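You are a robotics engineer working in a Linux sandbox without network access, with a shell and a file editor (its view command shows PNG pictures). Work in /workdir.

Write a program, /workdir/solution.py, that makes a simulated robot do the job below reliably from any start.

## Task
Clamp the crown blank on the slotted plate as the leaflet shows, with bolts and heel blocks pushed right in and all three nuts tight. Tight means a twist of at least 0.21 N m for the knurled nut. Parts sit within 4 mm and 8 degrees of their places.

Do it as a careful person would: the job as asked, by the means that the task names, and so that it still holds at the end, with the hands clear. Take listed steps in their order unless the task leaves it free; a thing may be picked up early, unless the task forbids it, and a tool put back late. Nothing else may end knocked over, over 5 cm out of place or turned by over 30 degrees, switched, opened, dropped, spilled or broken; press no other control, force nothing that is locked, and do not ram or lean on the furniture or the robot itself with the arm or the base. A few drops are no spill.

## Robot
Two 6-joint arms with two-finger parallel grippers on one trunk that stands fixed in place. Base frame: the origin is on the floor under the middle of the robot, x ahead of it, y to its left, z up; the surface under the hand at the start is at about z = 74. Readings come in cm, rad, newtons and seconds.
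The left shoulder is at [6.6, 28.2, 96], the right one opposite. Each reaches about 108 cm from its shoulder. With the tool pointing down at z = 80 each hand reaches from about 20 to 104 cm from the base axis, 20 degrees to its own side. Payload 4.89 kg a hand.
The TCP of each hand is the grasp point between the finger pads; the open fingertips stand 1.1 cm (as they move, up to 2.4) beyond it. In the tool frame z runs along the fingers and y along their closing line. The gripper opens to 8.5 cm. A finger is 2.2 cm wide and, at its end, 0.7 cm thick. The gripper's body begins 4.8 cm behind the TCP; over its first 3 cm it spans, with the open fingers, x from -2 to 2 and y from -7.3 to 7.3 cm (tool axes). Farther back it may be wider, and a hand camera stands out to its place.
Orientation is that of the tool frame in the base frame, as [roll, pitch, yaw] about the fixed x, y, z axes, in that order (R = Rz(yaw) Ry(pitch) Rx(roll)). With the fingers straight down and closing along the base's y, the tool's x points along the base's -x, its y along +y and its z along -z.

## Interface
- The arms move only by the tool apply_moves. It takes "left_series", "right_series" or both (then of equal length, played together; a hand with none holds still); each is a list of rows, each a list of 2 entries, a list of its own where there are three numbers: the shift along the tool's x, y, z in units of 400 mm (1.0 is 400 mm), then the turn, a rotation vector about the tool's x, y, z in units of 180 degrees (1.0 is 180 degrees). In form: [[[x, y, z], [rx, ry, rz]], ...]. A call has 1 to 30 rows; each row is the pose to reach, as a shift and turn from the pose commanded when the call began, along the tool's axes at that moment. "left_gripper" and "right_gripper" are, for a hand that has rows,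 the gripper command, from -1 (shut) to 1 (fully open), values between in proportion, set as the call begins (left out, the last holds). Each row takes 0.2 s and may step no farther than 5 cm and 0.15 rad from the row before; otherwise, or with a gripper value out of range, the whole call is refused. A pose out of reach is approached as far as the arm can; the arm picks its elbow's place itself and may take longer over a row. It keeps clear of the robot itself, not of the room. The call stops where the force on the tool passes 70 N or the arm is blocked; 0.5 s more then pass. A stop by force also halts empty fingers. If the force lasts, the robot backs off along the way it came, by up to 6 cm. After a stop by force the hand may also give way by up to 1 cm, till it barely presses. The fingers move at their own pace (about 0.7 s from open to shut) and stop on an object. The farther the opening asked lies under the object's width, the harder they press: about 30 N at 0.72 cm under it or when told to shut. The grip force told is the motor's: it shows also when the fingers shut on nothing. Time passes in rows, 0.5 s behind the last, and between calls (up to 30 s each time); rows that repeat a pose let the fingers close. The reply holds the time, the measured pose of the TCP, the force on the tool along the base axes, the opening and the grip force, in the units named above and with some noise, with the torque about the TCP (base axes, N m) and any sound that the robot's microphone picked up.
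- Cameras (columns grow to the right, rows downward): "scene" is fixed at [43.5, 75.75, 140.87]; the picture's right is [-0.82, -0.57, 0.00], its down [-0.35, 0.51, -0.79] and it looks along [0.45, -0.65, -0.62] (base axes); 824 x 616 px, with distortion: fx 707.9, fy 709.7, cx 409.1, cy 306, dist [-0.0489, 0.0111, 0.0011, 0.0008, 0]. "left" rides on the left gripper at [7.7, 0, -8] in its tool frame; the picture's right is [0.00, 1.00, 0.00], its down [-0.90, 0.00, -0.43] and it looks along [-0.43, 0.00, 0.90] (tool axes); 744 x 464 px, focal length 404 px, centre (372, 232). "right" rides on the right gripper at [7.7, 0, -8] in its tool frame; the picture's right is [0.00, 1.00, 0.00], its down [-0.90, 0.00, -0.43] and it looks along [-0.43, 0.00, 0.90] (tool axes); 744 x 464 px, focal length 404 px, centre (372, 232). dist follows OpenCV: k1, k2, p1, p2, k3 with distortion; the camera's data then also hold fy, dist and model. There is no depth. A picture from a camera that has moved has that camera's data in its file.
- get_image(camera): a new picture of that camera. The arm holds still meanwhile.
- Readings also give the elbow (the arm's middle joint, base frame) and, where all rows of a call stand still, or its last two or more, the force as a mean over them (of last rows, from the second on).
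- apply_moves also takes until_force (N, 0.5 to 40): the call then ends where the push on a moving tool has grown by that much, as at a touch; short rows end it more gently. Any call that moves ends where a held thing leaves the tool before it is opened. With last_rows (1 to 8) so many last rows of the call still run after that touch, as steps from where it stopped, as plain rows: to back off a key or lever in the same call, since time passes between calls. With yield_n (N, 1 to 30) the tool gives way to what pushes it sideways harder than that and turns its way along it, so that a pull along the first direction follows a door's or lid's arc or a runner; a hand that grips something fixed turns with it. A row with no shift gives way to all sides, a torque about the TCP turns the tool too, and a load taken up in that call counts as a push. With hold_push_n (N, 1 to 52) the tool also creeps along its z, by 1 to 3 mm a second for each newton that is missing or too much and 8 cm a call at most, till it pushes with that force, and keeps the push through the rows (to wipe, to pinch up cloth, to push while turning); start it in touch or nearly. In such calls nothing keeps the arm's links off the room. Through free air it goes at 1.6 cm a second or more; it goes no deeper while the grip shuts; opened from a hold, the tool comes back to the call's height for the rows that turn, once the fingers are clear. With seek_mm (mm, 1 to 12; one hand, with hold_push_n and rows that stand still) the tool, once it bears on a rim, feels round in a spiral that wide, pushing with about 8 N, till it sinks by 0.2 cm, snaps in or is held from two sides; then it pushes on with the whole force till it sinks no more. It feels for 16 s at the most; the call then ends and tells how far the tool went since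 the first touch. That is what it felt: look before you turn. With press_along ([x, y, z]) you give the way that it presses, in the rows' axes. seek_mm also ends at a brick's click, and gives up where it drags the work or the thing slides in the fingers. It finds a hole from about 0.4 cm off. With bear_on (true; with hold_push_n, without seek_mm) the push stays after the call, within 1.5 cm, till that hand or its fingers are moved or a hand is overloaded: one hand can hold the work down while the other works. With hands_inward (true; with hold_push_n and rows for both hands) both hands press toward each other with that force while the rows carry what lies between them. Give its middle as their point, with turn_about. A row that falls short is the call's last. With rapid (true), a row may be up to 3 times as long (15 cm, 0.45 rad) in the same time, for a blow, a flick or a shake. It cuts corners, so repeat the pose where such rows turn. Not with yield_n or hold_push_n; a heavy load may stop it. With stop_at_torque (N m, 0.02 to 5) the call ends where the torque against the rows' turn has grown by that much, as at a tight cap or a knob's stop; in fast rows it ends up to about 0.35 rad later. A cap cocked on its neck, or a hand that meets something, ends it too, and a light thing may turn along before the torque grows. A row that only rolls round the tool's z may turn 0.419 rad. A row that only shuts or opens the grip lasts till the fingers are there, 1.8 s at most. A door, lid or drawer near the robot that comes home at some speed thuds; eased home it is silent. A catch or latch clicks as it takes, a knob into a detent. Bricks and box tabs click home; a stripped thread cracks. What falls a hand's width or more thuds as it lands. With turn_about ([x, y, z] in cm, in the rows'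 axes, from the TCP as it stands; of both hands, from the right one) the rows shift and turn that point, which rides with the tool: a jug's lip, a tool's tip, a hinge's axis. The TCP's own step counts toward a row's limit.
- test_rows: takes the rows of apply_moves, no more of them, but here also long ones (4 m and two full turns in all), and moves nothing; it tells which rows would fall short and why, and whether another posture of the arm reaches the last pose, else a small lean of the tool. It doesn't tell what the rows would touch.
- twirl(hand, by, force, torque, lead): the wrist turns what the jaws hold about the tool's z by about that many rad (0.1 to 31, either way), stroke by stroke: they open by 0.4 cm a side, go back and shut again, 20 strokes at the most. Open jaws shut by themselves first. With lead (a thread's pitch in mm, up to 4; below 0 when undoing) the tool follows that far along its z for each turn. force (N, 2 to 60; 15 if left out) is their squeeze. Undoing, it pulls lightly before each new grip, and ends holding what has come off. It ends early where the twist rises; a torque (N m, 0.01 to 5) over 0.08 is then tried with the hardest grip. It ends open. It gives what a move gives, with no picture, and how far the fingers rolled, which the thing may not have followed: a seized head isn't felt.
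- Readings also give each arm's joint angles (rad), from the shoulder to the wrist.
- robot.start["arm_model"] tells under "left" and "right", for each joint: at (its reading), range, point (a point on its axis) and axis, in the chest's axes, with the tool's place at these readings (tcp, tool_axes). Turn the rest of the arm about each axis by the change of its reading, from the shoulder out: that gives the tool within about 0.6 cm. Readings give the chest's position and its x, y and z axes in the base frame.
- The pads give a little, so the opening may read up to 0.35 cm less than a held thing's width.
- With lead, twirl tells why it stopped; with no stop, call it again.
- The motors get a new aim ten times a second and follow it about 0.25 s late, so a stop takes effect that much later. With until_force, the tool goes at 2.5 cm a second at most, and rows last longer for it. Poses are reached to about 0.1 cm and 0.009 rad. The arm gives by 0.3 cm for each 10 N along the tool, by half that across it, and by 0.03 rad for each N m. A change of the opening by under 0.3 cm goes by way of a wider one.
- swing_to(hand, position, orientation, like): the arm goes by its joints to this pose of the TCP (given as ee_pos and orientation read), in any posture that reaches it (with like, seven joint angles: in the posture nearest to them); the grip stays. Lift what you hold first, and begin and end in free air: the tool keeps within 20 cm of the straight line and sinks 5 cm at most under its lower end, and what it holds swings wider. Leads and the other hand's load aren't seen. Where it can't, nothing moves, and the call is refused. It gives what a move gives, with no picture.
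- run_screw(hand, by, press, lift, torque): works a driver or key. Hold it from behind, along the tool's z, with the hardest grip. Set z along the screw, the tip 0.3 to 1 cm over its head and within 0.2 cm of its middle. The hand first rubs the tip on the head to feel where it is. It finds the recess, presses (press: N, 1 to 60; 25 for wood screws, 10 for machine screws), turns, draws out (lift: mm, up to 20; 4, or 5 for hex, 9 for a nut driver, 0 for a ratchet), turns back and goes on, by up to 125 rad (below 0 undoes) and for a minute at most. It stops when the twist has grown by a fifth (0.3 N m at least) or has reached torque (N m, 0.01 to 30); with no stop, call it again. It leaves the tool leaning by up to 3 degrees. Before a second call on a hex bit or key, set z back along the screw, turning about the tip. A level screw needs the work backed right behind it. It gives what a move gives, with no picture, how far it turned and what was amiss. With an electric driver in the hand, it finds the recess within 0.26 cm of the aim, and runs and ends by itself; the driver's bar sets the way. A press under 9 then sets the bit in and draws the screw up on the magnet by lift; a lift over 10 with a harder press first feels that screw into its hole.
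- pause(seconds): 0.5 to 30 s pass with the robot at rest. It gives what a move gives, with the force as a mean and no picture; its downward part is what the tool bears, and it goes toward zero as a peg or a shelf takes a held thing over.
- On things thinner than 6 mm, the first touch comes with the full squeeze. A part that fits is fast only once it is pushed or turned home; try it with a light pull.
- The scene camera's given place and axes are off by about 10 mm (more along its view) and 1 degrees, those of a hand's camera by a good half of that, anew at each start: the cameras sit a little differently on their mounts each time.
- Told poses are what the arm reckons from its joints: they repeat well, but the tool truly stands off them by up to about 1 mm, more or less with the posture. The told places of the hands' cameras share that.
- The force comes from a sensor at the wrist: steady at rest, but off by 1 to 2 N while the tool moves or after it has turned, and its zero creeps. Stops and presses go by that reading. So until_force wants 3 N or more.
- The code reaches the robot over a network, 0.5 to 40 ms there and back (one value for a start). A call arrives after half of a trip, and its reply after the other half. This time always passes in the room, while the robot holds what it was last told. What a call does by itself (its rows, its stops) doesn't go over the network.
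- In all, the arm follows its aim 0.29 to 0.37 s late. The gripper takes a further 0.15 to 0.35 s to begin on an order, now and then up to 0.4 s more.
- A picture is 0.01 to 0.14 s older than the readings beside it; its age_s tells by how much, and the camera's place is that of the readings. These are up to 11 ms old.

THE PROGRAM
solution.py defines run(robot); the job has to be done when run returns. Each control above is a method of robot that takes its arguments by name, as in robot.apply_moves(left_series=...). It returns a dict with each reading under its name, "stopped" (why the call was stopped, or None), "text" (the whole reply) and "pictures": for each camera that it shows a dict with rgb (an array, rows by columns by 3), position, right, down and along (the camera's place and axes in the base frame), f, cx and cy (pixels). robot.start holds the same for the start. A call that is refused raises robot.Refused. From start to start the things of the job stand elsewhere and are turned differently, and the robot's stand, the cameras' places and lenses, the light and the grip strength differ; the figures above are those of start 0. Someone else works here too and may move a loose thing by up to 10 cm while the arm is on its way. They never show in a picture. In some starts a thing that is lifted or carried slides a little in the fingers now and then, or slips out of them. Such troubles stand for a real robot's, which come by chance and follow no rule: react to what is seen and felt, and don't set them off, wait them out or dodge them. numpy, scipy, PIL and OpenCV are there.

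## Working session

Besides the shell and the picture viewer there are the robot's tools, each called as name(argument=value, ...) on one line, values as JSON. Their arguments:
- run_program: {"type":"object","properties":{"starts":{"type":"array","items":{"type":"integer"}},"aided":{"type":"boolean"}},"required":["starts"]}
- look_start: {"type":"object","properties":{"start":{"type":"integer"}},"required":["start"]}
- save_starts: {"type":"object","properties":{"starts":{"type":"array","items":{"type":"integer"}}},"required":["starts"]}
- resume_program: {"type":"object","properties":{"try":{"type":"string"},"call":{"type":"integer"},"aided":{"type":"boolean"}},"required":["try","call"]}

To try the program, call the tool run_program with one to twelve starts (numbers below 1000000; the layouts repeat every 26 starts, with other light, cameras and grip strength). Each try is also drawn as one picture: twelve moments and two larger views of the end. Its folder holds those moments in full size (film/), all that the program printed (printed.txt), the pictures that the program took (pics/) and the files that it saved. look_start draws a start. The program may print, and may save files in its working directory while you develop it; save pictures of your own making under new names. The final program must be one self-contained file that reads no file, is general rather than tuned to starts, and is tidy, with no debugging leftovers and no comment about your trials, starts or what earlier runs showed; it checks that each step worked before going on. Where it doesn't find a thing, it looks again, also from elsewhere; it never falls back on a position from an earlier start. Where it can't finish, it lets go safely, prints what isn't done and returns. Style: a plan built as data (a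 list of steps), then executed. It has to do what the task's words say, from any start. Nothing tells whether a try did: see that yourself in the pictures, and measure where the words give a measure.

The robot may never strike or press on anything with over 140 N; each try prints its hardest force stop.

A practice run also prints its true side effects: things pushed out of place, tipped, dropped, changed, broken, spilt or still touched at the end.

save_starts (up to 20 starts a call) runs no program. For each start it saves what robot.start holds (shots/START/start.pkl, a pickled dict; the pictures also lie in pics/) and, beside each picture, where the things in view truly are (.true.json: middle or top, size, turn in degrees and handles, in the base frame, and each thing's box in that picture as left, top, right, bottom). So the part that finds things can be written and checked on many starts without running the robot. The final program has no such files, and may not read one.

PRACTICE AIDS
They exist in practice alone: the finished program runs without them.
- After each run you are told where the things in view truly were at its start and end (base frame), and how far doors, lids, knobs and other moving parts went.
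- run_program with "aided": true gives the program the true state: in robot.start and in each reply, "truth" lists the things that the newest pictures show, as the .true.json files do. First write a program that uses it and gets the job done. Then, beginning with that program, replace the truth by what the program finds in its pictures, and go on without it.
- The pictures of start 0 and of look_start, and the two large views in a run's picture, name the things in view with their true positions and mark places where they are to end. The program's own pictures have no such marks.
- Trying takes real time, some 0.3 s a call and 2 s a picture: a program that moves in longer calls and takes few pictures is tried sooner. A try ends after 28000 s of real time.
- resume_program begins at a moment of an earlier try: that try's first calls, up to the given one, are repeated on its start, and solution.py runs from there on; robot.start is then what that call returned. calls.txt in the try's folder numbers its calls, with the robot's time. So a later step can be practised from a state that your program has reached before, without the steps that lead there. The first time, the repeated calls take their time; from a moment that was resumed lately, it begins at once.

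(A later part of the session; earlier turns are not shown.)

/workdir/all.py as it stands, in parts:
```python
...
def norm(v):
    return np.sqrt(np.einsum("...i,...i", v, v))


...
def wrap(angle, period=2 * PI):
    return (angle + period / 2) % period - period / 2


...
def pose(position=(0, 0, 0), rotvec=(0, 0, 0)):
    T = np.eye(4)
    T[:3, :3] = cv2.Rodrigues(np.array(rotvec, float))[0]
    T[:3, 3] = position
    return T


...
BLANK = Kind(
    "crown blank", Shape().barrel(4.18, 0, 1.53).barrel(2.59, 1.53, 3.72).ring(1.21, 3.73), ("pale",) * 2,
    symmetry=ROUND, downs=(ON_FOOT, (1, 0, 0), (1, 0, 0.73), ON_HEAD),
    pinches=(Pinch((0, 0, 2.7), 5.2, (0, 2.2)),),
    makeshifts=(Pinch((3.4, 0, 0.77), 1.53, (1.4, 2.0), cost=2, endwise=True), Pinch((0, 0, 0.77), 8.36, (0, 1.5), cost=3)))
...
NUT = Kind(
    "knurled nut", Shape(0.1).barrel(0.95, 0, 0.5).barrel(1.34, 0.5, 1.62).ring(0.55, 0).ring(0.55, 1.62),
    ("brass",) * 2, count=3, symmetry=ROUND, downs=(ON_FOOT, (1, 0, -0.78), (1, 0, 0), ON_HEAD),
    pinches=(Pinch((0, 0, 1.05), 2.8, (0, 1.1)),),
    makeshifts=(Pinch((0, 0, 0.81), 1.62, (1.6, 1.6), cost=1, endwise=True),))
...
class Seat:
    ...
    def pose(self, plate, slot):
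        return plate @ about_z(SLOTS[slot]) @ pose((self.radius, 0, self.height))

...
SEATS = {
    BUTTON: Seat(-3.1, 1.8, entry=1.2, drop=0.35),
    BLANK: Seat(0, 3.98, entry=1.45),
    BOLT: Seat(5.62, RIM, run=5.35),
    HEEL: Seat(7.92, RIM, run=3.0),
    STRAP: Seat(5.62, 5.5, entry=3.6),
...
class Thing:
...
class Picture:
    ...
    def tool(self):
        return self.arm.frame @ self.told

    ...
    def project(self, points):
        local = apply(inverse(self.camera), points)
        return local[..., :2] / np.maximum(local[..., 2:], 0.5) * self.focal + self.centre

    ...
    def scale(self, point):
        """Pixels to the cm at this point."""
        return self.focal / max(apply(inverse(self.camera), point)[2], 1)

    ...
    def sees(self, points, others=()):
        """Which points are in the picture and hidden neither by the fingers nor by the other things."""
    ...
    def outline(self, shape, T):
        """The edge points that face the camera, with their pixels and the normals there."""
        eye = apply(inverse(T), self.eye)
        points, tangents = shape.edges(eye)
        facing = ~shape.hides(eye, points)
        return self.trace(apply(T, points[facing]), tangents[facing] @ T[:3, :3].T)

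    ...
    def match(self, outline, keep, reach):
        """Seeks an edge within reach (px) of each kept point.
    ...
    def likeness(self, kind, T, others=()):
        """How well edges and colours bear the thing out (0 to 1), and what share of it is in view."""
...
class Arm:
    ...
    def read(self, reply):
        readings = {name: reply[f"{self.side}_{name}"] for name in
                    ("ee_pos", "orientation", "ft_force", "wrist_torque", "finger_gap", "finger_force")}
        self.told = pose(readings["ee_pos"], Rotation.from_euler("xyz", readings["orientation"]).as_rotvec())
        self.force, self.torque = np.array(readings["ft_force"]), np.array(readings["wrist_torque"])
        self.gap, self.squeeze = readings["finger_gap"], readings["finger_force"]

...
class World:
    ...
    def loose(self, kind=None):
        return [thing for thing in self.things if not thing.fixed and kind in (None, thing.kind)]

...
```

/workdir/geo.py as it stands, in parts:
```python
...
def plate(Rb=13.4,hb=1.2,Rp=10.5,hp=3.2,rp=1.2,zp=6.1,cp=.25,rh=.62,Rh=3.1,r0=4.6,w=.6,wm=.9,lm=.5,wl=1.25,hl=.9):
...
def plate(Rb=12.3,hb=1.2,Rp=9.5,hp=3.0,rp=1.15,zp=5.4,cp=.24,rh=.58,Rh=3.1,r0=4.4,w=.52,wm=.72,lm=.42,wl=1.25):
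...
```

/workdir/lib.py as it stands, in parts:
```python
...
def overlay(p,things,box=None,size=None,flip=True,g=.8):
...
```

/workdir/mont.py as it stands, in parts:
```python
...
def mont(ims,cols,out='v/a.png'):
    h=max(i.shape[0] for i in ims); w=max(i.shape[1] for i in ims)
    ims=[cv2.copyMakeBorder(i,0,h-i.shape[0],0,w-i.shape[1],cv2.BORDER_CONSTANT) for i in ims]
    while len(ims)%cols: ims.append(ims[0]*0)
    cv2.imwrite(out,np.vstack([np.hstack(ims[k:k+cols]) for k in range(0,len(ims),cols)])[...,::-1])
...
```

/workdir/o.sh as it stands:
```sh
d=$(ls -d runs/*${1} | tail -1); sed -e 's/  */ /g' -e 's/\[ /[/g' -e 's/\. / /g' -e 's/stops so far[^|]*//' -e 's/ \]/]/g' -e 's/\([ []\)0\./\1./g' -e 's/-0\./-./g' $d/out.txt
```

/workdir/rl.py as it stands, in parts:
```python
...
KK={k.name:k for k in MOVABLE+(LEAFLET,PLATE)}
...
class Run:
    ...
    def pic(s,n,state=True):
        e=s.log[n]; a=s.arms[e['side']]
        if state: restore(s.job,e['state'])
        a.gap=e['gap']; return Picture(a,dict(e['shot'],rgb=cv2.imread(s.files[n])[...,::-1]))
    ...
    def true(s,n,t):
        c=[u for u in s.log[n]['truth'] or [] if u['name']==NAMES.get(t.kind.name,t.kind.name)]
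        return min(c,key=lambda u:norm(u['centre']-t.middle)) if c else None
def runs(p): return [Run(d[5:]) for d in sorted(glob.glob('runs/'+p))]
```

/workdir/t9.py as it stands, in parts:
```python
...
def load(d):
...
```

run_program(starts=[212,213,214,215,216,217,218,219], aided=true)

```text
start 212: the program ran to its end; ended at 711 s after 377 calls; force stops 0; side effects: none; picture: runs/023_start212/film.png
truly, at the start (base frame, cm): crown blank middle [76.8, -33.3, 75.9], turned -82.0 degrees; rest button middle [62.3, -24.8, 75.1], turned 164.0 degrees; tee bolt middle [94.6, -2.7, 77.9], turned -30.0 degrees; heel block middle [83.3, 3.6, 76.2], turned 3.0 degrees; strap clamp middle [71.1, 3.5, 74.7], turned -13.0 degrees; clamp washer middle [101.0, -19.9, 76.0], turned -100.0 degrees; rest button middle [62.3, -20.3, 75.1], turned 42.0 degrees; tee bolt middle [83.6, 20.1, 77.9], turned 2.0 degrees; heel block middle [83.5, 13.4, 76.2], turned 33.0 degrees; strap clamp middle [73.9, 10.7, 74.7], turned -148.0 degrees; clamp washer middle [100.1, -25.0, 76.0], turned -100.0 degrees; rest button middle [61.3, -28.9, 75.1], turned 15.0 degrees; tee bolt middle [88.8, 19.7, 77.9], turned -16.0 degrees; heel block middle [71.6, 22.5, 76.2], turned 21.0 degrees; strap clamp middle [65.0, 23.2, 74.7], turned 45.0 degrees; clamp washer middle [99.2, -30.1, 76.0], turned -100.0 degrees
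truly, at the end (base frame, cm): crown blank middle [83.0, -11.0, 79.8], turned -68.0 degrees; rest button middle [81.4, -13.7, 76.8], turned -147.0 degrees; tee bolt middle [85.8, -15.9, 79.1], turned -62.0 degrees; heel block middle [86.9, -17.9, 77.4], turned -60.0 degrees; strap clamp middle [86.1, -5.8, 80.2], turned 60.0 degrees; clamp washer middle [77.3, -11.0, 81.1], turned -88.0 degrees; tee bolt middle [85.8, -6.1, 79.1], turned 58.0 degrees; heel block middle [75.1, -11.0, 77.4], turned 0.0 degrees; strap clamp middle [76.9, -11.1, 80.2], turned -180.0 degrees; clamp washer middle [85.8, -6.1, 81.1], turned -87.0 degrees; rest button middle [81.4, -8.3, 76.8], turned -34.0 degrees; tee bolt middle [77.4, -11.0, 79.1], turned 179.0 degrees; heel block middle [87.0, -4.1, 77.4], turned 60.0 degrees; strap clamp middle [86.0, -16.2, 80.2], turned -60.0 degrees; clamp washer middle [85.8, -15.9, 81.1], turned -116.0 degrees; knurled nut middle [77.4, -11.0, 82.9], turned 70.0 degrees

start 213: the program ran to its end; ended at 1259 s after 686 calls; force stops 0; side effects: none; picture: runs/023_start213/film.png
truly, at the start (base frame, cm): crown blank middle [77.9, -18.8, 75.9], turned 72.0 degrees; rest button middle [69.8, 8.7, 75.1], turned -125.0 degrees; tee bolt middle [87.1, 15.2, 77.9], turned 28.0 degrees; heel block middle [75.8, 11.7, 76.2], turned -19.0 degrees; strap clamp middle [67.4, 2.4, 74.7], turned 13.0 degrees; clamp washer middle [92.0, -24.5, 76.0], turned -86.0 degrees; rest button middle [94.7, -20.0, 75.1], turned 167.0 degrees; tee bolt middle [95.2, 15.9, 77.9], turned -2.0 degrees; heel block middle [79.6, 24.1, 76.2], turned 0.0 degrees; strap clamp middle [78.7, 18.1, 74.7], turned -173.0 degrees; clamp washer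 middle [92.4, -29.7, 76.0], turned -86.0 degrees; rest button middle [93.0, -5.4, 76.3], turned 95.0 degrees; tee bolt middle [88.4, 20.6, 77.9], turned 28.0 degrees; heel block middle [83.7, 34.0, 76.2], turned 34.0 degrees; strap clamp middle [71.5, 28.9, 74.7], turned 1.0 degrees; clamp washer middle [92.8, -34.9, 76.0], turned -86.0 degrees
truly, at the end (base frame, cm): crown blank middle [83.0, -1.0, 79.8], turned 73.0 degrees; tee bolt middle [85.8, 3.9, 79.1], turned 58.0 degrees; heel block middle [87.0, -7.9, 77.4], turned -61.0 degrees; strap clamp middle [86.0, -6.3, 80.2], turned -60.0 degrees; clamp washer middle [85.8, 3.9, 81.1], turned -62.0 degrees; rest button middle [81.4, 1.7, 76.8], turned -124.0 degrees; tee bolt middle [77.3, -1.0, 79.2], turned -2.0 degrees; heel block middle [87.0, 5.9, 77.4], turned 60.0 degrees; strap clamp middle [76.9, -1.0, 80.2], turned 180.0 degrees; clamp washer middle [77.4, -1.0, 81.1], turned 48.0 degrees; rest button middle [81.5, -3.7, 76.8], turned 147.0 degrees; tee bolt middle [85.8, -5.9, 79.1], turned -62.0 degrees; heel block middle [75.0, -1.0, 77.4], turned -180.0 degrees; strap clamp middle [86.0, 4.2, 80.2], turned 59.0 degrees; clamp washer middle [85.8, -5.9, 81.1], turned -117.0 degrees; knurled nut middle [85.8, -5.9, 82.9], turned 69.0 degrees

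start 214: the program ran to its end; ended at 970 s after 503 calls; force stops 0; side effects: none; picture: runs/023_start214/film.png
truly, at the start (base frame, cm): crown blank middle [69.0, -14.5, 75.9], turned -126.0 degrees; rest button middle [97.4, -29.8, 75.1], turned 29.0 degrees; tee bolt middle [92.2, 14.4, 77.9], turned -10.0 degrees; heel block middle [67.3, 9.4, 76.2], turned -161.0 degrees; strap clamp middle [71.3, 16.7, 74.7], turned -103.0 degrees; clamp washer middle [91.5, -23.7, 76.0], turned -93.0 degrees; rest button middle [73.6, -41.3, 75.1], turned 114.0 degrees; tee bolt middle [98.3, 22.0, 77.9], turned 21.0 degrees; heel block middle [93.4, 28.3, 76.2], turned 35.0 degrees; strap clamp middle [78.3, 24.8, 74.7], turned -151.0 degrees; clamp washer middle [91.2, -28.9, 76.0], turned -93.0 degrees; rest button middle [97.9, -22.5, 75.1], turned -29.0 degrees; tee bolt middle [88.4, 26.5, 77.9], turned 3.0 degrees; heel block middle [84.8, 20.7, 76.2], turned -5.0 degrees; strap clamp middle [69.4, 35.5, 74.7], turned -177.0 degrees; clamp washer middle [91.0, -34.1, 76.0], turned -93.0 degrees
truly, at the end (base frame, cm): crown blank middle [83.0, -1.0, 79.8], turned -125.0 degrees; rest button middle [81.4, -3.7, 76.8], turned 79.0 degrees; tee bolt middle [85.8, -5.9, 79.1], turned -62.0 degrees; heel block middle [87.0, -7.9, 77.4], turned 120.0 degrees; strap clamp middle [86.0, -6.2, 80.2], turned -61.0 degrees; clamp washer middle [77.4, -0.9, 81.1], turned -42.0 degrees; tee bolt middle [77.4, -1.0, 79.1], turned 0.0 degrees; heel block middle [75.0, -1.0, 77.4], turned 0.0 degrees; strap clamp middle [77.0, -1.0, 80.2], turned 180.0 degrees; clamp washer middle [85.9, 4.0, 81.1], turned -73.0 degrees; strap clamp middle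 [86.1, 4.3, 80.2], turned 56.0 degrees; clamp washer middle [85.8, -5.9, 81.1], turned -27.0 degrees; knurled nut middle [77.4, -1.0, 82.9], turned -59.0 degrees; knurled nut middle [85.8, -5.9, 82.9], turned 93.0 degrees; knurled nut middle [85.9, 4.0, 82.9], turned 170.0 degrees

start 215: the program ran to its end; ended at 395 s after 181 calls; force stops 0; side effects: none; picture: runs/023_start215/film.png
truly, at the start (base frame, cm): crown blank middle [77.8, -19.6, 75.9], turned 109.0 degrees; rest button middle [83.9, -38.3, 75.1], turned -146.0 degrees; tee bolt middle [95.6, 16.5, 77.9], turned 12.0 degrees; heel block middle [93.0, 8.2, 76.2], turned -33.0 degrees; strap clamp middle [69.4, 10.7, 74.7], turned -65.0 degrees; clamp washer middle [92.2, -19.8, 76.0], turned -90.0 degrees; rest button middle [65.2, -13.9, 75.1], turned -178.0 degrees; tee bolt middle [91.3, 22.3, 77.9], turned 12.0 degrees; heel block middle [84.8, 19.8, 76.2], turned 13.0 degrees; strap clamp middle [69.9, 24.0, 74.7], turned -166.0 degrees; clamp washer middle [92.1, -25.0, 76.0], turned -90.0 degrees; rest button middle [99.0, -32.2, 75.1], turned -127.0 degrees; tee bolt middle [90.6, 28.4, 77.9], turned 21.0 degrees; heel block middle [79.3, 23.0, 76.2], turned -34.0 degrees; strap clamp middle [82.7, 31.8, 74.7], turned -134.0 degrees; clamp washer middle [92.1, -30.2, 76.0], turned -90.0 degrees
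truly, at the end (base frame, cm): crown blank middle [79.7, -15.6, 76.6], turned 40.0 degrees; rest button middle [81.4, -3.7, 76.8], turned -101.0 degrees; tee bolt middle [95.6, 16.5, 77.9], turned 12.0 degrees; heel block middle [93.0, 8.2, 76.2], turned -33.0 degrees; strap clamp middle [69.4, 10.7, 74.7], turned -65.0 degrees; clamp washer middle [92.2, -19.8, 76.0], turned -90.0 degrees; rest button middle [81.4, 1.7, 76.8], turned 124.0 degrees; tee bolt middle [91.3, 22.3, 77.9], turned 12.0 degrees; heel block middle [84.8, 19.8, 76.2], turned 13.0 degrees; strap clamp middle [69.9, 24.0, 74.7], turned -166.0 degrees; clamp washer middle [92.1, -25.0, 76.0], turned -90.0 degrees; rest button middle [86.1, -1.0, 76.8], turned -109.0 degrees; tee bolt middle [90.6, 28.4, 77.9], turned 21.0 degrees; heel block middle [79.3, 23.0, 76.2], turned -34.0 degrees; strap clamp middle [82.7, 31.8, 74.7], turned -134.0 degrees; clamp washer middle [92.1, -30.2, 76.0], turned -90.0 degrees

start 216: the program ran to its end; ended at 613 s after 219 calls; force stops 0; side effects: fx crown on the floor; picture: runs/023_start216/film.png
truly, at the start (base frame, cm): crown blank middle [75.0, -15.9, 75.9], turned -114.0 degrees; rest button middle [71.7, -3.4, 76.3], turned -6.0 degrees; tee bolt middle [80.1, 14.3, 77.9], turned 2.0 degrees; heel block middle [74.3, 18.1, 76.2], turned 3.0 degrees; strap clamp middle [65.3, 4.3, 74.7], turned -133.0 degrees; clamp washer middle [90.0, -24.6, 76.0], turned -94.0 degrees; rest button middle [98.7, -22.1, 75.1], turned -165.0 degrees; tee bolt middle [87.9, 22.2, 77.9], turned -4.0 degrees; heel block middle [92.0, 11.9, 76.2], turned -22.0 degrees; strap clamp middle [70.2, 23.6, 74.7], turned 174.0 degrees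; clamp washer middle [89.6, -29.8, 76.0], turned -94.0 degrees; rest button middle [63.8, -21.3, 75.1], turned -14.0 degrees; tee bolt middle [91.1, 31.8, 77.9], turned -35.0 degrees; heel block middle [93.2, 25.7, 76.2], turned -170.0 degrees; strap clamp middle [80.3, 37.1, 74.7], turned 46.0 degrees; clamp washer middle [89.2, -35.0, 76.0], turned -94.0 degrees
truly, at the end (base frame, cm): crown blank middle [56.7, -17.3, 1.9], turned -52.0 degrees; rest button middle [81.4, 1.7, 76.8], turned -65.0 degrees; tee bolt middle [80.1, 14.3, 77.9], turned 2.0 degrees; heel block middle [74.3, 18.1, 76.2], turned 3.0 degrees; strap clamp middle [65.3, 4.3, 74.7], turned -133.0 degrees; clamp washer middle [90.0, -24.6, 76.0], turned -94.0 degrees; rest button middle [86.1, -1.0, 76.8], turned -178.0 degrees; tee bolt middle [87.9, 22.2, 77.9], turned -4.0 degrees; heel block middle [92.0, 11.9, 76.2], turned -22.0 degrees; strap clamp middle [70.2, 23.6, 74.7], turned 174.0 degrees; clamp washer middle [89.6, -29.8, 76.0], turned -94.0 degrees; rest button middle [81.4, -3.7, 76.8], turned 33.0 degrees; tee bolt middle [91.1, 31.8, 77.9], turned -35.0 degrees; heel block middle [93.2, 25.7, 76.2], turned -170.0 degrees; strap clamp middle [80.3, 37.1, 74.7], turned 46.0 degrees; clamp washer middle [89.2, -35.0, 76.0], turned -94.0 degrees

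start 217: the program ran to its end; ended at 1097 s after 576 calls; force stops 0; side effects: none; picture: runs/023_start217/film.png
truly, at the start (base frame, cm): crown blank middle [78.1, -12.9, 75.9], turned 111.0 degrees; rest button middle [67.0, -20.2, 75.1], turned -1.0 degrees; tee bolt middle [83.4, 23.2, 77.9], turned 32.0 degrees; heel block middle [74.1, 28.4, 76.2], turned -6.0 degrees; strap clamp middle [73.8, 21.4, 74.7], turned -5.0 degrees; clamp washer middle [92.4, -11.6, 76.0], turned -83.0 degrees; rest button middle [95.0, -5.1, 75.1], turned 96.0 degrees; tee bolt middle [87.1, 38.2, 77.9], turned -19.0 degrees; heel block middle [77.4, 35.7, 76.2], turned -17.0 degrees; strap clamp middle [65.9, 26.0, 74.7], turned 135.0 degrees; clamp washer middle [93.1, -16.8, 76.0], turned -83.0 degrees; rest button middle [95.0, -1.2, 75.1], turned 174.0 degrees; tee bolt middle [78.4, 31.2, 77.9], turned -16.0 degrees; heel block middle [83.3, 30.9, 76.2], turned 23.0 degrees; strap clamp middle [64.9, 35.6, 74.7], turned 175.0 degrees; clamp washer middle [93.7, -21.9, 76.0], turned -83.0 degrees
truly, at the end (base frame, cm): crown blank middle [83.0, 9.0, 79.8], turned 98.0 degrees; tee bolt middle [85.8, 4.1, 79.1], turned -62.0 degrees; heel block middle [75.0, 9.0, 77.4], turned 0.0 degrees; strap clamp middle [76.9, 9.0, 80.2], turned -179.0 degrees; clamp washer middle [85.8, 13.9, 81.1], turned -62.0 degrees; rest button middle [81.5, 6.3, 76.8], turned 124.0 degrees; tee bolt middle [85.8, 13.9, 79.1], turned 59.0 degrees; heel block middle [86.9, 15.9, 77.4], turned 60.0 degrees; strap clamp middle [86.0, 14.3, 80.2], turned 60.0 degrees; clamp washer middle [85.9, 4.1, 81.1], turned -60.0 degrees; tee bolt middle [77.3, 9.0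, 79.1], turned -1.0 degrees; heel block middle [86.9, 2.1, 77.4], turned -60.0 degrees; strap clamp middle [86.1, 3.7, 80.2], turned -60.0 degrees; clamp washer middle [77.4, 9.0, 81.1], turned -27.0 degrees; knurled nut middle [85.8, 4.1, 82.9], turned -149.0 degrees; knurled nut middle [85.8, 13.9, 82.9], turned 96.0 degrees

start 218: the program ran to its end; ended at 885 s after 421 calls; force stops 0; side effects: none; picture: runs/023_start218/film.png
truly, at the start (base frame, cm): crown blank middle [72.0, -20.9, 75.9], turned -162.0 degrees; rest button middle [76.8, -46.3, 75.1], turned 46.0 degrees; tee bolt middle [95.7, 13.5, 77.9], turned -14.0 degrees; heel block middle [84.6, 12.8, 76.2], turned 28.0 degrees; strap clamp middle [65.0, 12.8, 74.7], turned 79.0 degrees; clamp washer middle [92.9, -31.7, 76.0], turned -115.0 degrees; rest button middle [67.5, -40.0, 75.1], turned -49.0 degrees; tee bolt middle [88.2, 8.1, 77.9], turned -31.0 degrees; heel block middle [72.7, 11.9, 76.2], turned -5.0 degrees; strap clamp middle [79.9, 24.7, 74.7], turned 22.0 degrees; clamp washer middle [90.7, -36.4, 76.0], turned -115.0 degrees; rest button middle [97.3, -20.6, 75.1], turned 22.0 degrees; tee bolt middle [97.6, 23.1, 77.9], turned -9.0 degrees; heel block middle [84.3, 30.0, 76.2], turned -102.0 degrees; strap clamp middle [77.6, 33.8, 74.7], turned -137.0 degrees; clamp washer middle [88.5, -41.1, 76.0], turned -115.0 degrees
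truly, at the end (base frame, cm): crown blank middle [63.6, -13.6, 77.1], turned 91.0 degrees; rest button middle [86.1, -6.0, 76.8], turned -89.0 degrees; tee bolt middle [95.7, 13.5, 77.9], turned -14.0 degrees; heel block middle [84.6, 12.8, 76.2], turned 28.0 degrees; strap clamp middle [65.0, 12.8, 74.7], turned 79.0 degrees; clamp washer middle [92.9, -31.7, 76.0], turned -115.0 degrees; rest button middle [81.4, -3.3, 76.8], turned -78.0 degrees; tee bolt middle [88.2, 8.1, 77.9], turned -31.0 degrees; heel block middle [72.7, 11.9, 76.2], turned -5.0 degrees; strap clamp middle [79.9, 24.7, 74.7], turned 22.0 degrees; clamp washer middle [90.7, -36.4, 76.0], turned -115.0 degrees; rest button middle [81.4, -8.7, 76.8], turned 56.0 degrees; tee bolt middle [97.6, 23.1, 77.9], turned -9.0 degrees; heel block middle [84.3, 30.0, 76.2], turned -102.0 degrees; strap clamp middle [77.6, 33.8, 74.7], turned -137.0 degrees; clamp washer middle [88.5, -41.1, 76.0], turned -115.0 degrees

start 219: the program ran to its end; ended at 1289 s after 655 calls; force stops 0; side effects: none; picture: runs/023_start219/film.png
truly, at the start (base frame, cm): crown blank middle [75.2, -28.5, 75.9], turned -84.0 degrees; rest button middle [65.1, -39.7, 75.1], turned -78.0 degrees; tee bolt middle [94.4, 15.2, 77.9], turned -23.0 degrees; heel block middle [84.5, 8.9, 76.2], turned 18.0 degrees; strap clamp middle [67.5, 7.6, 74.7], turned 162.0 degrees; clamp washer middle [90.2, -23.1, 76.0], turned -88.0 degrees; rest button middle [93.7, -41.0, 75.1], turned 171.0 degrees; tee bolt middle [92.5, 19.4, 77.9], turned -19.0 degrees; heel block middle [79.7, 18.0, 76.2], turned 32.0 degrees; strap clamp middle [72.0, 22.9, 74.7], turned -88.0 degrees; clamp washer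 middle [90.4, -28.3, 76.0], turned -88.0 degrees; rest button middle [60.6, -26.4, 75.1], turned 103.0 degrees; tee bolt middle [86.8, 29.5, 77.9], turned 10.0 degrees; heel block middle [80.8, 28.1, 76.2], turned 24.0 degrees; strap clamp middle [64.7, 22.5, 74.7], turned -62.0 degrees; clamp washer middle [90.6, -33.5, 76.0], turned -88.0 degrees
truly, at the end (base frame, cm): crown blank middle [83.0, -6.0, 79.8], turned 175.0 degrees; rest button middle [81.5, -8.7, 76.8], turned -64.0 degrees; tee bolt middle [77.4, -6.0, 79.1], turned -2.0 degrees; heel block middle [87.0, -12.9, 77.4], turned -60.0 degrees; strap clamp middle [76.9, -6.0, 80.2], turned -180.0 degrees; clamp washer middle [85.8, -1.1, 81.1], turned -75.0 degrees; tee bolt middle [85.8, -10.9, 79.1], turned -62.0 degrees; heel block middle [75.0, -6.0, 77.4], turned 0.0 degrees; strap clamp middle [86.0, -0.8, 80.2], turned 60.0 degrees; clamp washer middle [77.4, -6.0, 81.1], turned -75.0 degrees; heel block middle [87.0, 0.9, 77.4], turned 60.0 degrees; strap clamp middle [86.0, -11.2, 80.2], turned -60.0 degrees; clamp washer middle [85.8, -10.9, 81.1], turned -90.0 degrees; knurled nut middle [77.4, -6.0, 82.9], turned -110.0 degrees; knurled nut middle [85.8, -10.9, 82.9], turned 163.0 degrees; knurled nut middle [85.8, -1.1, 82.9], turned -5.0 degrees
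```

```bash
cd /workdir; cat > g.sh <<'E'
bash o.sh $1 | grep -E "plan|DROP|^[a-zA-Z]|stock|aslant|confirm|in_hand|  !" | sed -E 's/ +/ /g; s/^seat the [^:]*:/ =>/; s/np.int64//g; s/crown blank|rest button|knurled nut|strap clamp|heel block/@/g' | cut -c1-${2:-130}
E
for s in 215 216 218; do echo "# $s"; bash g.sh 023_start$s | awk '/tilt.*7[5-7]\.[0-9]\] to \[8[23].*7[78]/||f{f=1; print}' | grep -v "stock.*: 1} \[\]" | head -42; done
```

```text
# 215
[74 149] plan @ R cost .2 tilt(0,0) from [77.9 -19.6 75.8] to [83.1 -.9 77.9] 0s
[76 152] confirm True .78 d [.02 .09 -0] err[.11 .1 -.12]
[82 163] DROP @ [82 -4.6 86.1]
 => slipped
[93 178] aslant 87s 1 []
[93 178] aslant 62s 0 ['[79.1 -16.7 76.4] 8 .73']
[93 178] plan @ R cost .4 tilt(9,0) from [79.1 -16.7 76.4] to [83.1 -.9 77.9] 0s
[95 209] confirm True .80 d [-.01 .09 0] err[.16 .16 -.13] tilt9
 => the part slipped out of the fingers
[110 234] stock 2s {} []
[110 234] plan @ R cost .2 tilt(0,0) from [78.9 -18.7 75.8] to [83.1 -.9 77.9] 0s
[112 239] confirm True .82 d [-.02 .07 -0] err[.17 .16 -.12]
[118 250] DROP @ [82.3 -4.4 86.1]
 => slipped
[129 265] aslant 4s 0 ['[79.7 -16.4 76.5] 9 .72']
[129 265] plan @ R cost .5 tilt(-3,7) from [79.7 -16.4 76.5] to [83.1 -.9 77.9] 0s
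[131 300] confirm True .80 d [-.01 .05 -0] err[.15 .2 -.01] tilt9
[137 311] DROP @ [80.5 -12 85.7]
 => slipped
[148 327] stock 3s {} ['@ [79.9 -15.3 75.8] .43']
[148 327] stock 51s {} ['@ [79.9 -15.3 75.8] .44']
[148 327] aslant 12s 0 ['[79.9 -15 74.5] 169 .78']
 => no hand can get at a @
 => no hand can get at a @
 => no hand can get at a @
 => no hand can get at a @
 => no hand can get at a @
 => no hand can get at a @
 => no hand can get at a @
 => no hand can get at a @
 => no hand can get at a @
 => no hand can get at a @
 => no hand can get at a @
 => no hand can get at a @
 => no hand can get at a @
 => no hand can get at a @
 => no hand can get at a @
 => no hand can get at a @
Not done: seat the @; seat the tee bolt of the right slot; seat the tee bolt of the left slot; seat the tee bolt of the near slot;
# 216
[72 131] plan @ R cost .2 tilt(0,0) from [75 -15.9 75.9] to [83 -1 78.] 0s
[74 135] confirm True .79 d [0 .1 0] err[.02 .1 -.03]
[80 147] DROP @ [83.1 -1.1 86.5]
 => slipped
[91 162] aslant 64s 1 []
[91 162] aslant 80s 1 []
[91 162] aslant 55s 1 []
[109 213] aslant 52s 1 []
[109 213] aslant 29s 1 []
[109 213] aslant 43s 1 []
[128 268] aslant 58s 1 []
[128 268] aslant 41s 1 []
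[128 268] aslant 58s 1 []
 => no @ is to be found
[136 310] aslant 70s 1 []
[136 310] aslant 56s 1 []
[136 310] aslant 50s 1 []
[154 365] aslant 76s 1 []
[154 365] aslant 56s 1 []
[154 365] aslant 63s 1 []
[173 424] aslant 48s 1 []
[173 424] aslant 29s 1 []
[173 424] aslant 48s 1 []
 => no @ is to be found
[181 467] aslant 61s 1 []
[181 467] aslant 59s 1 []
[181 467] aslant 40s 1 []
[193 508] stock 2s {'@': 1} ['@ [74.3 18.2 76.2] .51']
[199 522] aslant 55s 1 []
[199 522] aslant 53s 1 []
[199 522] aslant 36s 1 []
[218 580] aslant 62s 1 []
[218 580] aslant 58s 1 []
[218 580] aslant 48s 1 []
# 218
[166 311] plan @ R cost .2 tilt(0,0) from [71.9 -20.8 75.7] to [82.9 -6 77.9] 0s
[168 314] confirm True .83 d [.08 -.02 0] err[-.06 .03 -.17]
[174 327] DROP @ [80.7 -9.1 86]
 => slipped
[185 343] aslant 65s 1 []
[185 343] aslant 72s 1 []
[185 343] aslant 51s 1 []
[197 384] stock 1s {} ['@ [70.1 -24.9 75.7] .80']
[197 384] plan @* R cost 4.6 tilt(-25,29) from [70.1 -24.9 75.7] to [62 -13.9 78.2] 1s
[199 388] confirm True .86 d [-.04 .03 0] err[-.14 .06 -.17] tilt180
[205 399] in_hand .07 .87 d [.05 -0 -.04] ry .00 err[-.14 .04 -.06] tilt126
[211 408] confirm True .86 d [.03 -.02 -0] err[-.07 .08 -.04] tilt126
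[211 408] plan @* R cost 1.8 tilt(-26,10) from [63.5 -13.5 77.1] to [65.3 1 78.1] 0s
[213 411] confirm True .61 d [-.09 0 -0] err[-.15 .08 -.04] tilt126
 => the fingers met something on their way to the @
[223 426] stock 1s {} ['@ [63.4 -13.5 77.1] .64']
[223 426] plan @* L cost 2.1 tilt(26,-10) from [63.4 -13.5 77.1] to [65.4 28.5 78.1] 0s
[226 436] confirm False .37 d [0 0 .] err[-.2 .08 -.04] tilt126
 => the @ is no longer where it was
[235 454] stock 1s {} ['@ [63.4 -13.5 77.1] .65']
[235 454] plan @* L cost 2.1 tilt(26,-10) from [63.4 -13.5 77.1] to [65.4 28.5 78.1] 0s
[238 464] confirm False .34 d [0 0 .] err[-.19 .08 -.04] tilt126
 => the @ is no longer where it was
[247 481] stock 1s {} ['@ [63.4 -13.5 77.1] .65']
[247 481] plan @* L cost 2.1 tilt(26,-10) from [63.4 -13.5 77.1] to [65.4 28.5 78.1] 0s
[250 491] confirm False .37 d [0 0 .] err[-.2 .08 -.04] tilt126
 => the @ is no longer where it was
[259 509] stock 1s {} ['@ [63.4 -13.5 77.1] .66']
[259 509] plan @* L cost 2.1 tilt(26,-10) from [63.4 -13.5 77.1] to [65.4 28.5 78.1] 0s
[262 518] confirm False .35 d [0 0 .] err[-.21 .09 -.04] tilt126
 => the @ is no longer where it was
[271 536] stock 1s {} ['@ [63.4 -13.5 77.1] .65']
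[271 536] plan @* L cost 2.1 tilt(26,-10) from [63.4 -13.5 77.1] to [65.4 28.5 78.1] 0s
[274 546] confirm False .33 d [0 0 .] err[-.2 .09 -.04] tilt126
 => the @ is no longer where it was
[283 563] stock 1s {} ['@ [63.4 -13.5 77.1] .67']
[283 563] plan @* L cost 2.1 tilt(26,-10) from [63.4 -13.5 77.1] to [65.4 28.5 78.1] 0s
[286 573] confirm False .28 d [0 0 .] err[-.21 .11 -.04] tilt126
 => the @ is no longer where it was
[295 592] stock 1s {} ['@ [63.4 -13.5 77.1] .66']
[295 592] plan @* L cost 2.1 tilt(26,-10) from [63.4 -13.5 77.1] to [65.4 28.5 78.1] 0s
[298 601] confirm False .33 d [0 0 .] err[-.22 .08 -.04] tilt126
```

```bash
cd /workdir && bash o.sh 023_start218 | sed -n '/^\[211 408\] plan/,/^\[223/p' | cut -c1-150; cat > /tmp/x.py <<'E'
import sys; sys.path.insert(0,'.')
from rl import *
r=Run('023_start218'); ims=[]
for n in (213,226):
    p=r.pic(n); ims.append(overlay(p,r.job.world.loose(BLANK),None,600))
    t=r.job.world.loose(BLANK)[0]; o=p.outline(BLANK.shape,t.pose); _,_,off,wt=p.match(o,p.sees(o[0]),2); print(wt.mean(),p.likeness(BLANK,t.pose),p.scale(t.middle),p.scale(t.pose[:3,3]))
    ims.append(cv2.resize(np.ascontiguousarray((p.layers[::-1,::-1][...,[0,5,4]].astype('f4')*255).astype('u1')),(600,374)))
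mont(ims,2)
E
python3 /tmp/x.py
```

```text
[211 408] plan crown blank* R cost 1.8 tilt(-26,10) from [63.5 -13.5 77.1] to [65.3 1 78.1] 0s
[213 411] confirm True .61 d [-.09 0 -0] err[-.15 .08 -.04] tilt126
[215 414] feel 4.20 e [.04 .01 4.2] F [1.4 .4 .7] hit
seat the crown blank: the fingers met something on their way to the crown blank
[215 414] == let go
[217 417] == seat the crown blank
[223 426] stock 1s {} ['crown blank [63.4 -13.5 77.1] .64']
0.77072865 (np.float64(0.44318403089768266), np.float64(1.0)) 22.155183782071514 23.552682404341347
0.88676894 (np.float64(0.3654364956042869), np.float64(1.0)) 23.55023896457089 22.873426950152083
```

View /workdir/v/a.png

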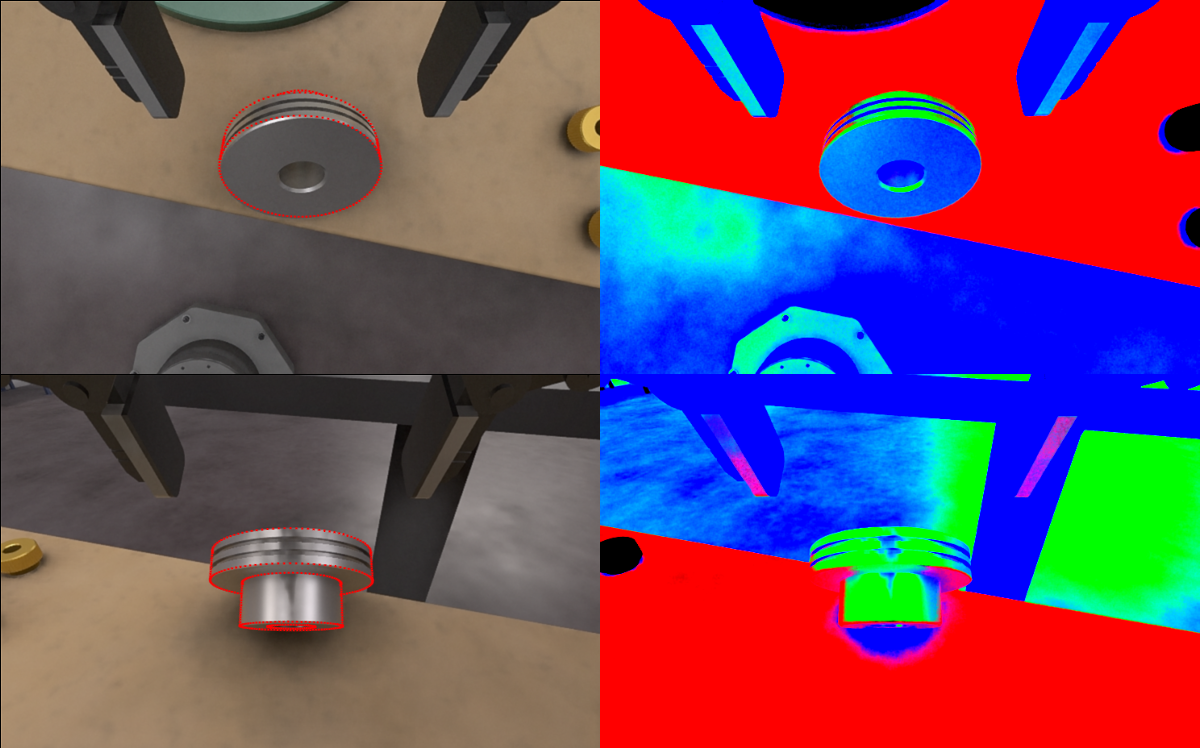

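```bash
cd /workdir && python3 d.py '023_start21[23479]' | cut -c1-200; cat > c.py <<'E'
# c.py PATTERN : changes of seated parts (truth), with the step in which they came about
from rl import *
for r in runs(sys.argv[1]):
    last={}; ns=sorted(r.states); L=open(r.d+'/out.txt').read().split('\n'); drops=[int(l[1:].split()[0]) for l in L if 'DROP' in l or 'left the tool' in l]
    for n,e in r.log.items():
        s=e['state']
        for (name,slot),i in s['seated'].items():
            t=Thing(KK[name],s['things'][i][1]); u=r.true(n,t)
            if not u or norm(u['centre']-t.middle)>2 or name=='knurled nut': continue
            v=np.r_[u['centre'],u['yaw']*(KK[name].symmetry<3)]
            if (name,slot) in last:
                m,o=last[name,slot]; d=v-o; d[3]=wrap(d[3],360)
                if norm(d[:3])>.19 or abs(d[3])>2.5: print(r.d[5:],name,slot,m,n,d,r.states[max(k for k in ns if k<n)][0],'drop' if any(m<=k<=n for k in drops) else '')
            last[name,slot]=n,v
E
python3 c.py '023*'; python3 c.py '021*'; python3 c.py '019*'; python3 c.py '018*'
```

```text
# 023_start212 [377 710] end drops 2
# 023_start213 [686 1259] end drops 12
# 023_start214 [503 970] end drops 5
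  [375 726] knurled nut L tilt(7,7) from [86 3.8 82.8] ->   the part does not come off freely
  [407 788] knurled nut R tilt(-48,42) from [66.9 -10.5 75.3] ->   the knurled nut lies otherwise than planned for
  [464 890] knurled nut R tilt(-41,49) from [67.2 -10.4 75.3] ->   the knurled nut lies otherwise than planned for
  [485 939] knurled nut R tilt(0,0) from [77.6 -1.2 82.8] ->   the part does not come off freely
# 023_start217 [576 1097] end drops 10
  [558 1056] knurled nut R tilt(41,-49) from [63.5 -37.5 75.3] ->   [570 1084] ! [] right hand out of reach, approached as far as the arm can: row 3 (row 3: joint 6 at its end (1 is at the shoulder); 
# 023_start219 [655 1289] end drops 12
023_start214 strap clamp 2 362 368 [ 0.   0.2  0.  -3. ] seat the knurled nut of the left slot 
023_start214 washer 2 362 368 [0.  0.3 0.  0. ] seat the knurled nut of the left slot 
023_start214 tee bolt 2 368 375 [ 0.  -0.1 -0.1 -3. ] seat the knurled nut of the left slot 
019_start132 washer 0 547 554 [ 0.  -0.2  0.   0. ] seat the knurled nut of the near slot 
018_start112 tee bolt 1 276 283 [ 0.  0.  0. -3.] seat the knurled nut of the right slot 
018_start112 washer 0 306 313 [-0.2 -0.1  0.   0. ] seat the knurled nut of the near slot 
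018_start113 tee bolt 1 273 280 [ 0.  -0.1  0.  -3. ] seat the knurled nut of the right slot 
018_start117 tee bolt 1 334 341 [ 0.1 -0.2 -0.1 -2. ] seat the knurled nut of the right slot 
018_start117 washer 1 373 410 [-0.1  0.2  0.   0. ] run the near nut down 
018_start118 tee bolt 1 474 500 [ 0.   0.   0.1 -3. ] tighten the right nut to 0.22 N m 
018_start120 washer 0 306 313 [-0.1  0.2  0.   0. ] seat the knurled nut of the near slot 
```

```bash
cd /workdir && bash o.sh 023_start214 | awk '/^\[36[0-9] /{f=1} f' | grep -vE "== let go|^\[[0-9 ]*\] stroke" | sed 's/knurled nut/@/g' | cut -c1-140 | sed -n '1,24p;50,84p'
```

```text
[360 690] feel 1.34 e [.05 .05 1.34] F [-.3 -.4 1.2] hit
[362 692] in_hand .08 .81 d [-.07 0 -.02] ry .17 
[364 695] feel 1.46 e [.04 .05 1.46] F [.7 0 1.4] hit
[365 712] ! ['hold_push_n', 'seek_mm'] right joints allow a turn about the tool's z of: [3.665, -2.269]|the right tool went since the first 
[366 714] feel 1.32 e [-.02 0 1.32] F [0 0 .] hit
[368 715] in_hand .07 .71 d [-.07 -0 -.01] ry .19 
[370 720] feel .42 e [-.01 .05 .42] F [.1 -.1 1.1] hit
[375 726] confirm True .67 d [.37 -.08 0] 
[375 726] == seat the @ of the left slot
[375 726] plan @ L cost .5 tilt(7,7) from [86 3.8 82.8] to [85.7 3.9 82] 0s
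[378 735] confirm True .81 d [-.19 .15 -0] 
[380 739] feel -.01 e [-.04 .02 -.01] F [-.3 .2 -.2] 
[382 743] feel .88 e [.03 -.01 -.88] F [-1.2 -.5 -5.9] hit
seat the @ of the left slot: the part does not come off freely
[387 749] == seat the @ of the left slot
[393 758] stock 2s {'@': np.int64(1)} ['@ [74.7 -24.3 74.8] .71']
[393 758] == seat the @ of the near slot
[393 758] plan @* L cost 7.0 tilt(-47,43) from [74.7 -24.3 74.8] to [65.8 -10.1 75.3] 2s
[395 766] confirm True .69 d [.02 -.02 -0] 
[397 771] feel -.02 e [0 .04 -.02] F [-.1 .2 -.3] 
[399 774] feel .04 e [-.02 -.04 -.04] F [.5 -.2 -1.1] 
[401 780] in_hand .01 .61 d [-0 -0 .01] ry .00 
[403 784] feel .43 e [.05 -0 .43] F [.4 -.2 .3] hit
[407 788] confirm True .54 d [.39 .02 0] 
[458 882] in_hand .04 .74 d [.02 -0 .03] ry .11 
[460 886] feel .37 e [-.02 .02 .37] F [.3 .5 1.5] hit
[464 890] confirm True .53 d [.67 .11 0] 
[464 890] == seat the @ of the near slot
[464 890] plan @ R cost 4.8 tilt(-41,49) from [67.2 -10.4 75.3] to [77.3 -1 82] 4s
[466 899] confirm True .49 d [-.75 -.06 -0] 
seat the @ of the near slot: the @ lies otherwise than planned for
[468 902] == seat the @ of the near slot
[468 902] plan @ R cost 4.8 tilt(-41,49) from [66.4 -10.4 75.3] to [77.3 -1 82] 4s
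[470 907] confirm True .55 d [0 -.04 -0] 
[472 911] feel -.03 e [.02 .04 -.03] F [0 .4 0] 
[474 915] feel -.01 e [-.03 .02 .01] F [.2 0 -1.1] 
[476 920] in_hand .04 .75 d [-.03 0 -.01] ry -.00 
[478 923] feel 1.40 e [-.02 -.03 1.4] F [.2 -.2 .3] hit
[479 931] ! ['hold_push_n', 'seek_mm'] right joints allow a turn about the tool's z of: [3.665, -2.269]|the right tool went since the first 
[480 932] feel .42 e [-.01 .01 .42] F [.4 -.1 1] hit
[485 939] confirm True .62 d [.38 -.18 0] 
[485 939] == seat the @ of the near slot
[485 939] plan @ R cost .1 tilt(0,0) from [77.6 -1.2 82.8] to [77.3 -1 82] 0s
[487 943] confirm True .83 d [-.27 .2 0] 
[489 947] feel .01 e [-0 .04 .01] F [-.2 .4 -.2] 
[491 951] feel .89 e [.03 -.06 -.89] F [-1.3 -1 -5.4] hit
seat the @ of the near slot: the part does not come off freely
[496 956] == seat the @ of the near slot
[502 966] stock 1s {'@': np.int64(1)} []
[502 966] == run the right nut down
[503 970] end
```

```bash
cd /workdir && bash o.sh 023_start214 | awk '/^\[34[0-9] /{f=1} /^\[362 /{f=0} f' | sed 's/knurled nut/@/g; s/right joints allow[^|]*|//' | cut -c1-200; cat > /tmp/x.py <<'E'
import sys; sys.path.insert(0,'.')
from rl import *
r=Run('023_start214'); ims=[]
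ns=[n for n in r.log if 350<n<379]+[476,485,487]
print(ns)
for n in ns:
    p=r.pic(n); j=r.job; t=Thing(NUT,p.tool@j.load.pose) if j.load else Thing(NUT,SEATS[NUT].pose(j.world.plate.pose,2 if n<400 else 0))
    uv=p.project(t.middle); h=90; ims.append(overlay(p,[t],(*(uv-h),*(uv+h)),300))
mont(ims,4)
E
python3 /tmp/x.py; for s in 212 213 217 219; do bash o.sh 023_start$s | awk '/plan/{f=0} /plan knurled nut [LR]/{f=1; printf "\n%s ",$9} f&&/feel.*hit|in_hand|confirm/{printf "%s ", $0}' | sed -E 's/\[[0-9]+ [0-9]+\]//g; s/ e \[[^]]*\] F \[[^]]*\]//g; s/err\[[^]]*\]//g; s/ +/ /g' | cut -c1-170; done
```

```text
[341 642] in_hand .08 .89 d [-.08 -0 -.01] ry .00 
[343 647] feel .33 e [.04 .05 .33] F [0 .4 .4] hit
[344 648] stroke r 1.50 done 1.49 tw .08 sq 26.50 F [.2 .1 1.1] tilt 0
[348 652] confirm True .84 d [.06 -.03 0] 
[348 652] == seat the @ of the left slot
[348 652] plan @ R cost 1.8 tilt(-24,28) from [82.5 -32.9 75.5] to [85.7 3.9 82] 0s
[350 655] confirm True .76 d [.01 .02 -0] 
[352 660] feel .01 e [-.01 .01 .01] F [0 0 .3] 
[354 663] feel .05 e [-.04 .04 -.05] F [-.1 .2 -1.2] 
[356 668] in_hand .02 .80 d [.02 0 .01] ry .00 
[358 672] feel 1.51 e [.01 -0 1.51] F [-.4 -.2 1.4] hit
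[359 689] ! ['hold_push_n', 'seek_mm'] the right tool went since the first touch: [.12, .3, -.05]
[360 690] feel 1.34 e [.05 .05 1.34] F [-.3 -.4 1.2] hit
[356, 362, 368, 375, 378, 476, 485, 487]

tilt(0,0) confirm True .88 d [-.06 .06 -0] in_hand .00 .88 d [-0 -0 .] ry .00 feel .39 hit confirm True .83 d [.03 -.04 0] 
tilt(0,0) confirm True .89 d [-.06 .03 -0] in_hand .00 .88 d [-0 -0 .] ry .00 feel .42 hit confirm True .85 d [.03 .02 -0] 
tilt(0,0) confirm True .91 d [-.08 .03 -0] in_hand .04 .92 d [-.04 0 -0] ry .00 feel .39 hit confirm True .83 d [.01 -.02 -0] 

tilt(0,0) confirm True .86 d [.02 .05 -0] in_hand .02 .83 d [-.02 0 -0] ry .00 feel .35 hit confirm True .77 d [.06 -.03 0] 
tilt(14,14) confirm True .85 d [.08 .1 -0] in_hand .04 .87 d [-.04 0 0] ry .00 feel .38 hit confirm True .82 d [.12 0 -0] 
tilt(0,0) confirm True .83 d [-.02 -.01 -0] 
tilt(0,0) confirm True .85 d [0 .01 -0] in_hand .04 .85 d [-.03 -0 0] ry .00 feel .40 hit confirm True .82 d [.01 -0 0] 

tilt(7,7) confirm True .88 d [.03 -.04 -0] 
tilt(7,7) confirm True .54 d [-.15 -.01 -0] 
tilt(14,14) confirm True .87 d [.06 -.04 -0] in_hand .01 .80 d [.01 0 0] ry .00 feel .41 hit confirm True .86 d [.06 -.06 -0] 
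tilt(28,28) confirm True .79 d [.05 -.01 -0] in_hand .06 .83 d [-.06 0 .02] ry .00 feel .36 hit confirm True .74 d [.13 -.07 -0] 
tilt(41,-49) confirm True .73 d [.28 .05 0] in_hand .01 .89 d [.01 -0 0] ry .06 confirm True .97 d [-.05 -.02 0] 

tilt(0,0) confirm True .87 d [-.05 .08 -0] in_hand .02 .88 d [-.02 0 0] ry .00 feel .41 hit confirm True .83 d [.02 -.08 -0] 
tilt(7,7) confirm True .88 d [-.06 .06 -0] in_hand .01 .87 d [.01 -0 -0] ry .00 feel .37 hit confirm True .86 d [.04 -.04 -0] 
tilt(0,0) confirm True .87 d [-.09 .07 -0] in_hand .02 .92 d [.02 -0 0] ry .00 feel .44 hit confirm True .79 d [-.01 -.07 0] 
```

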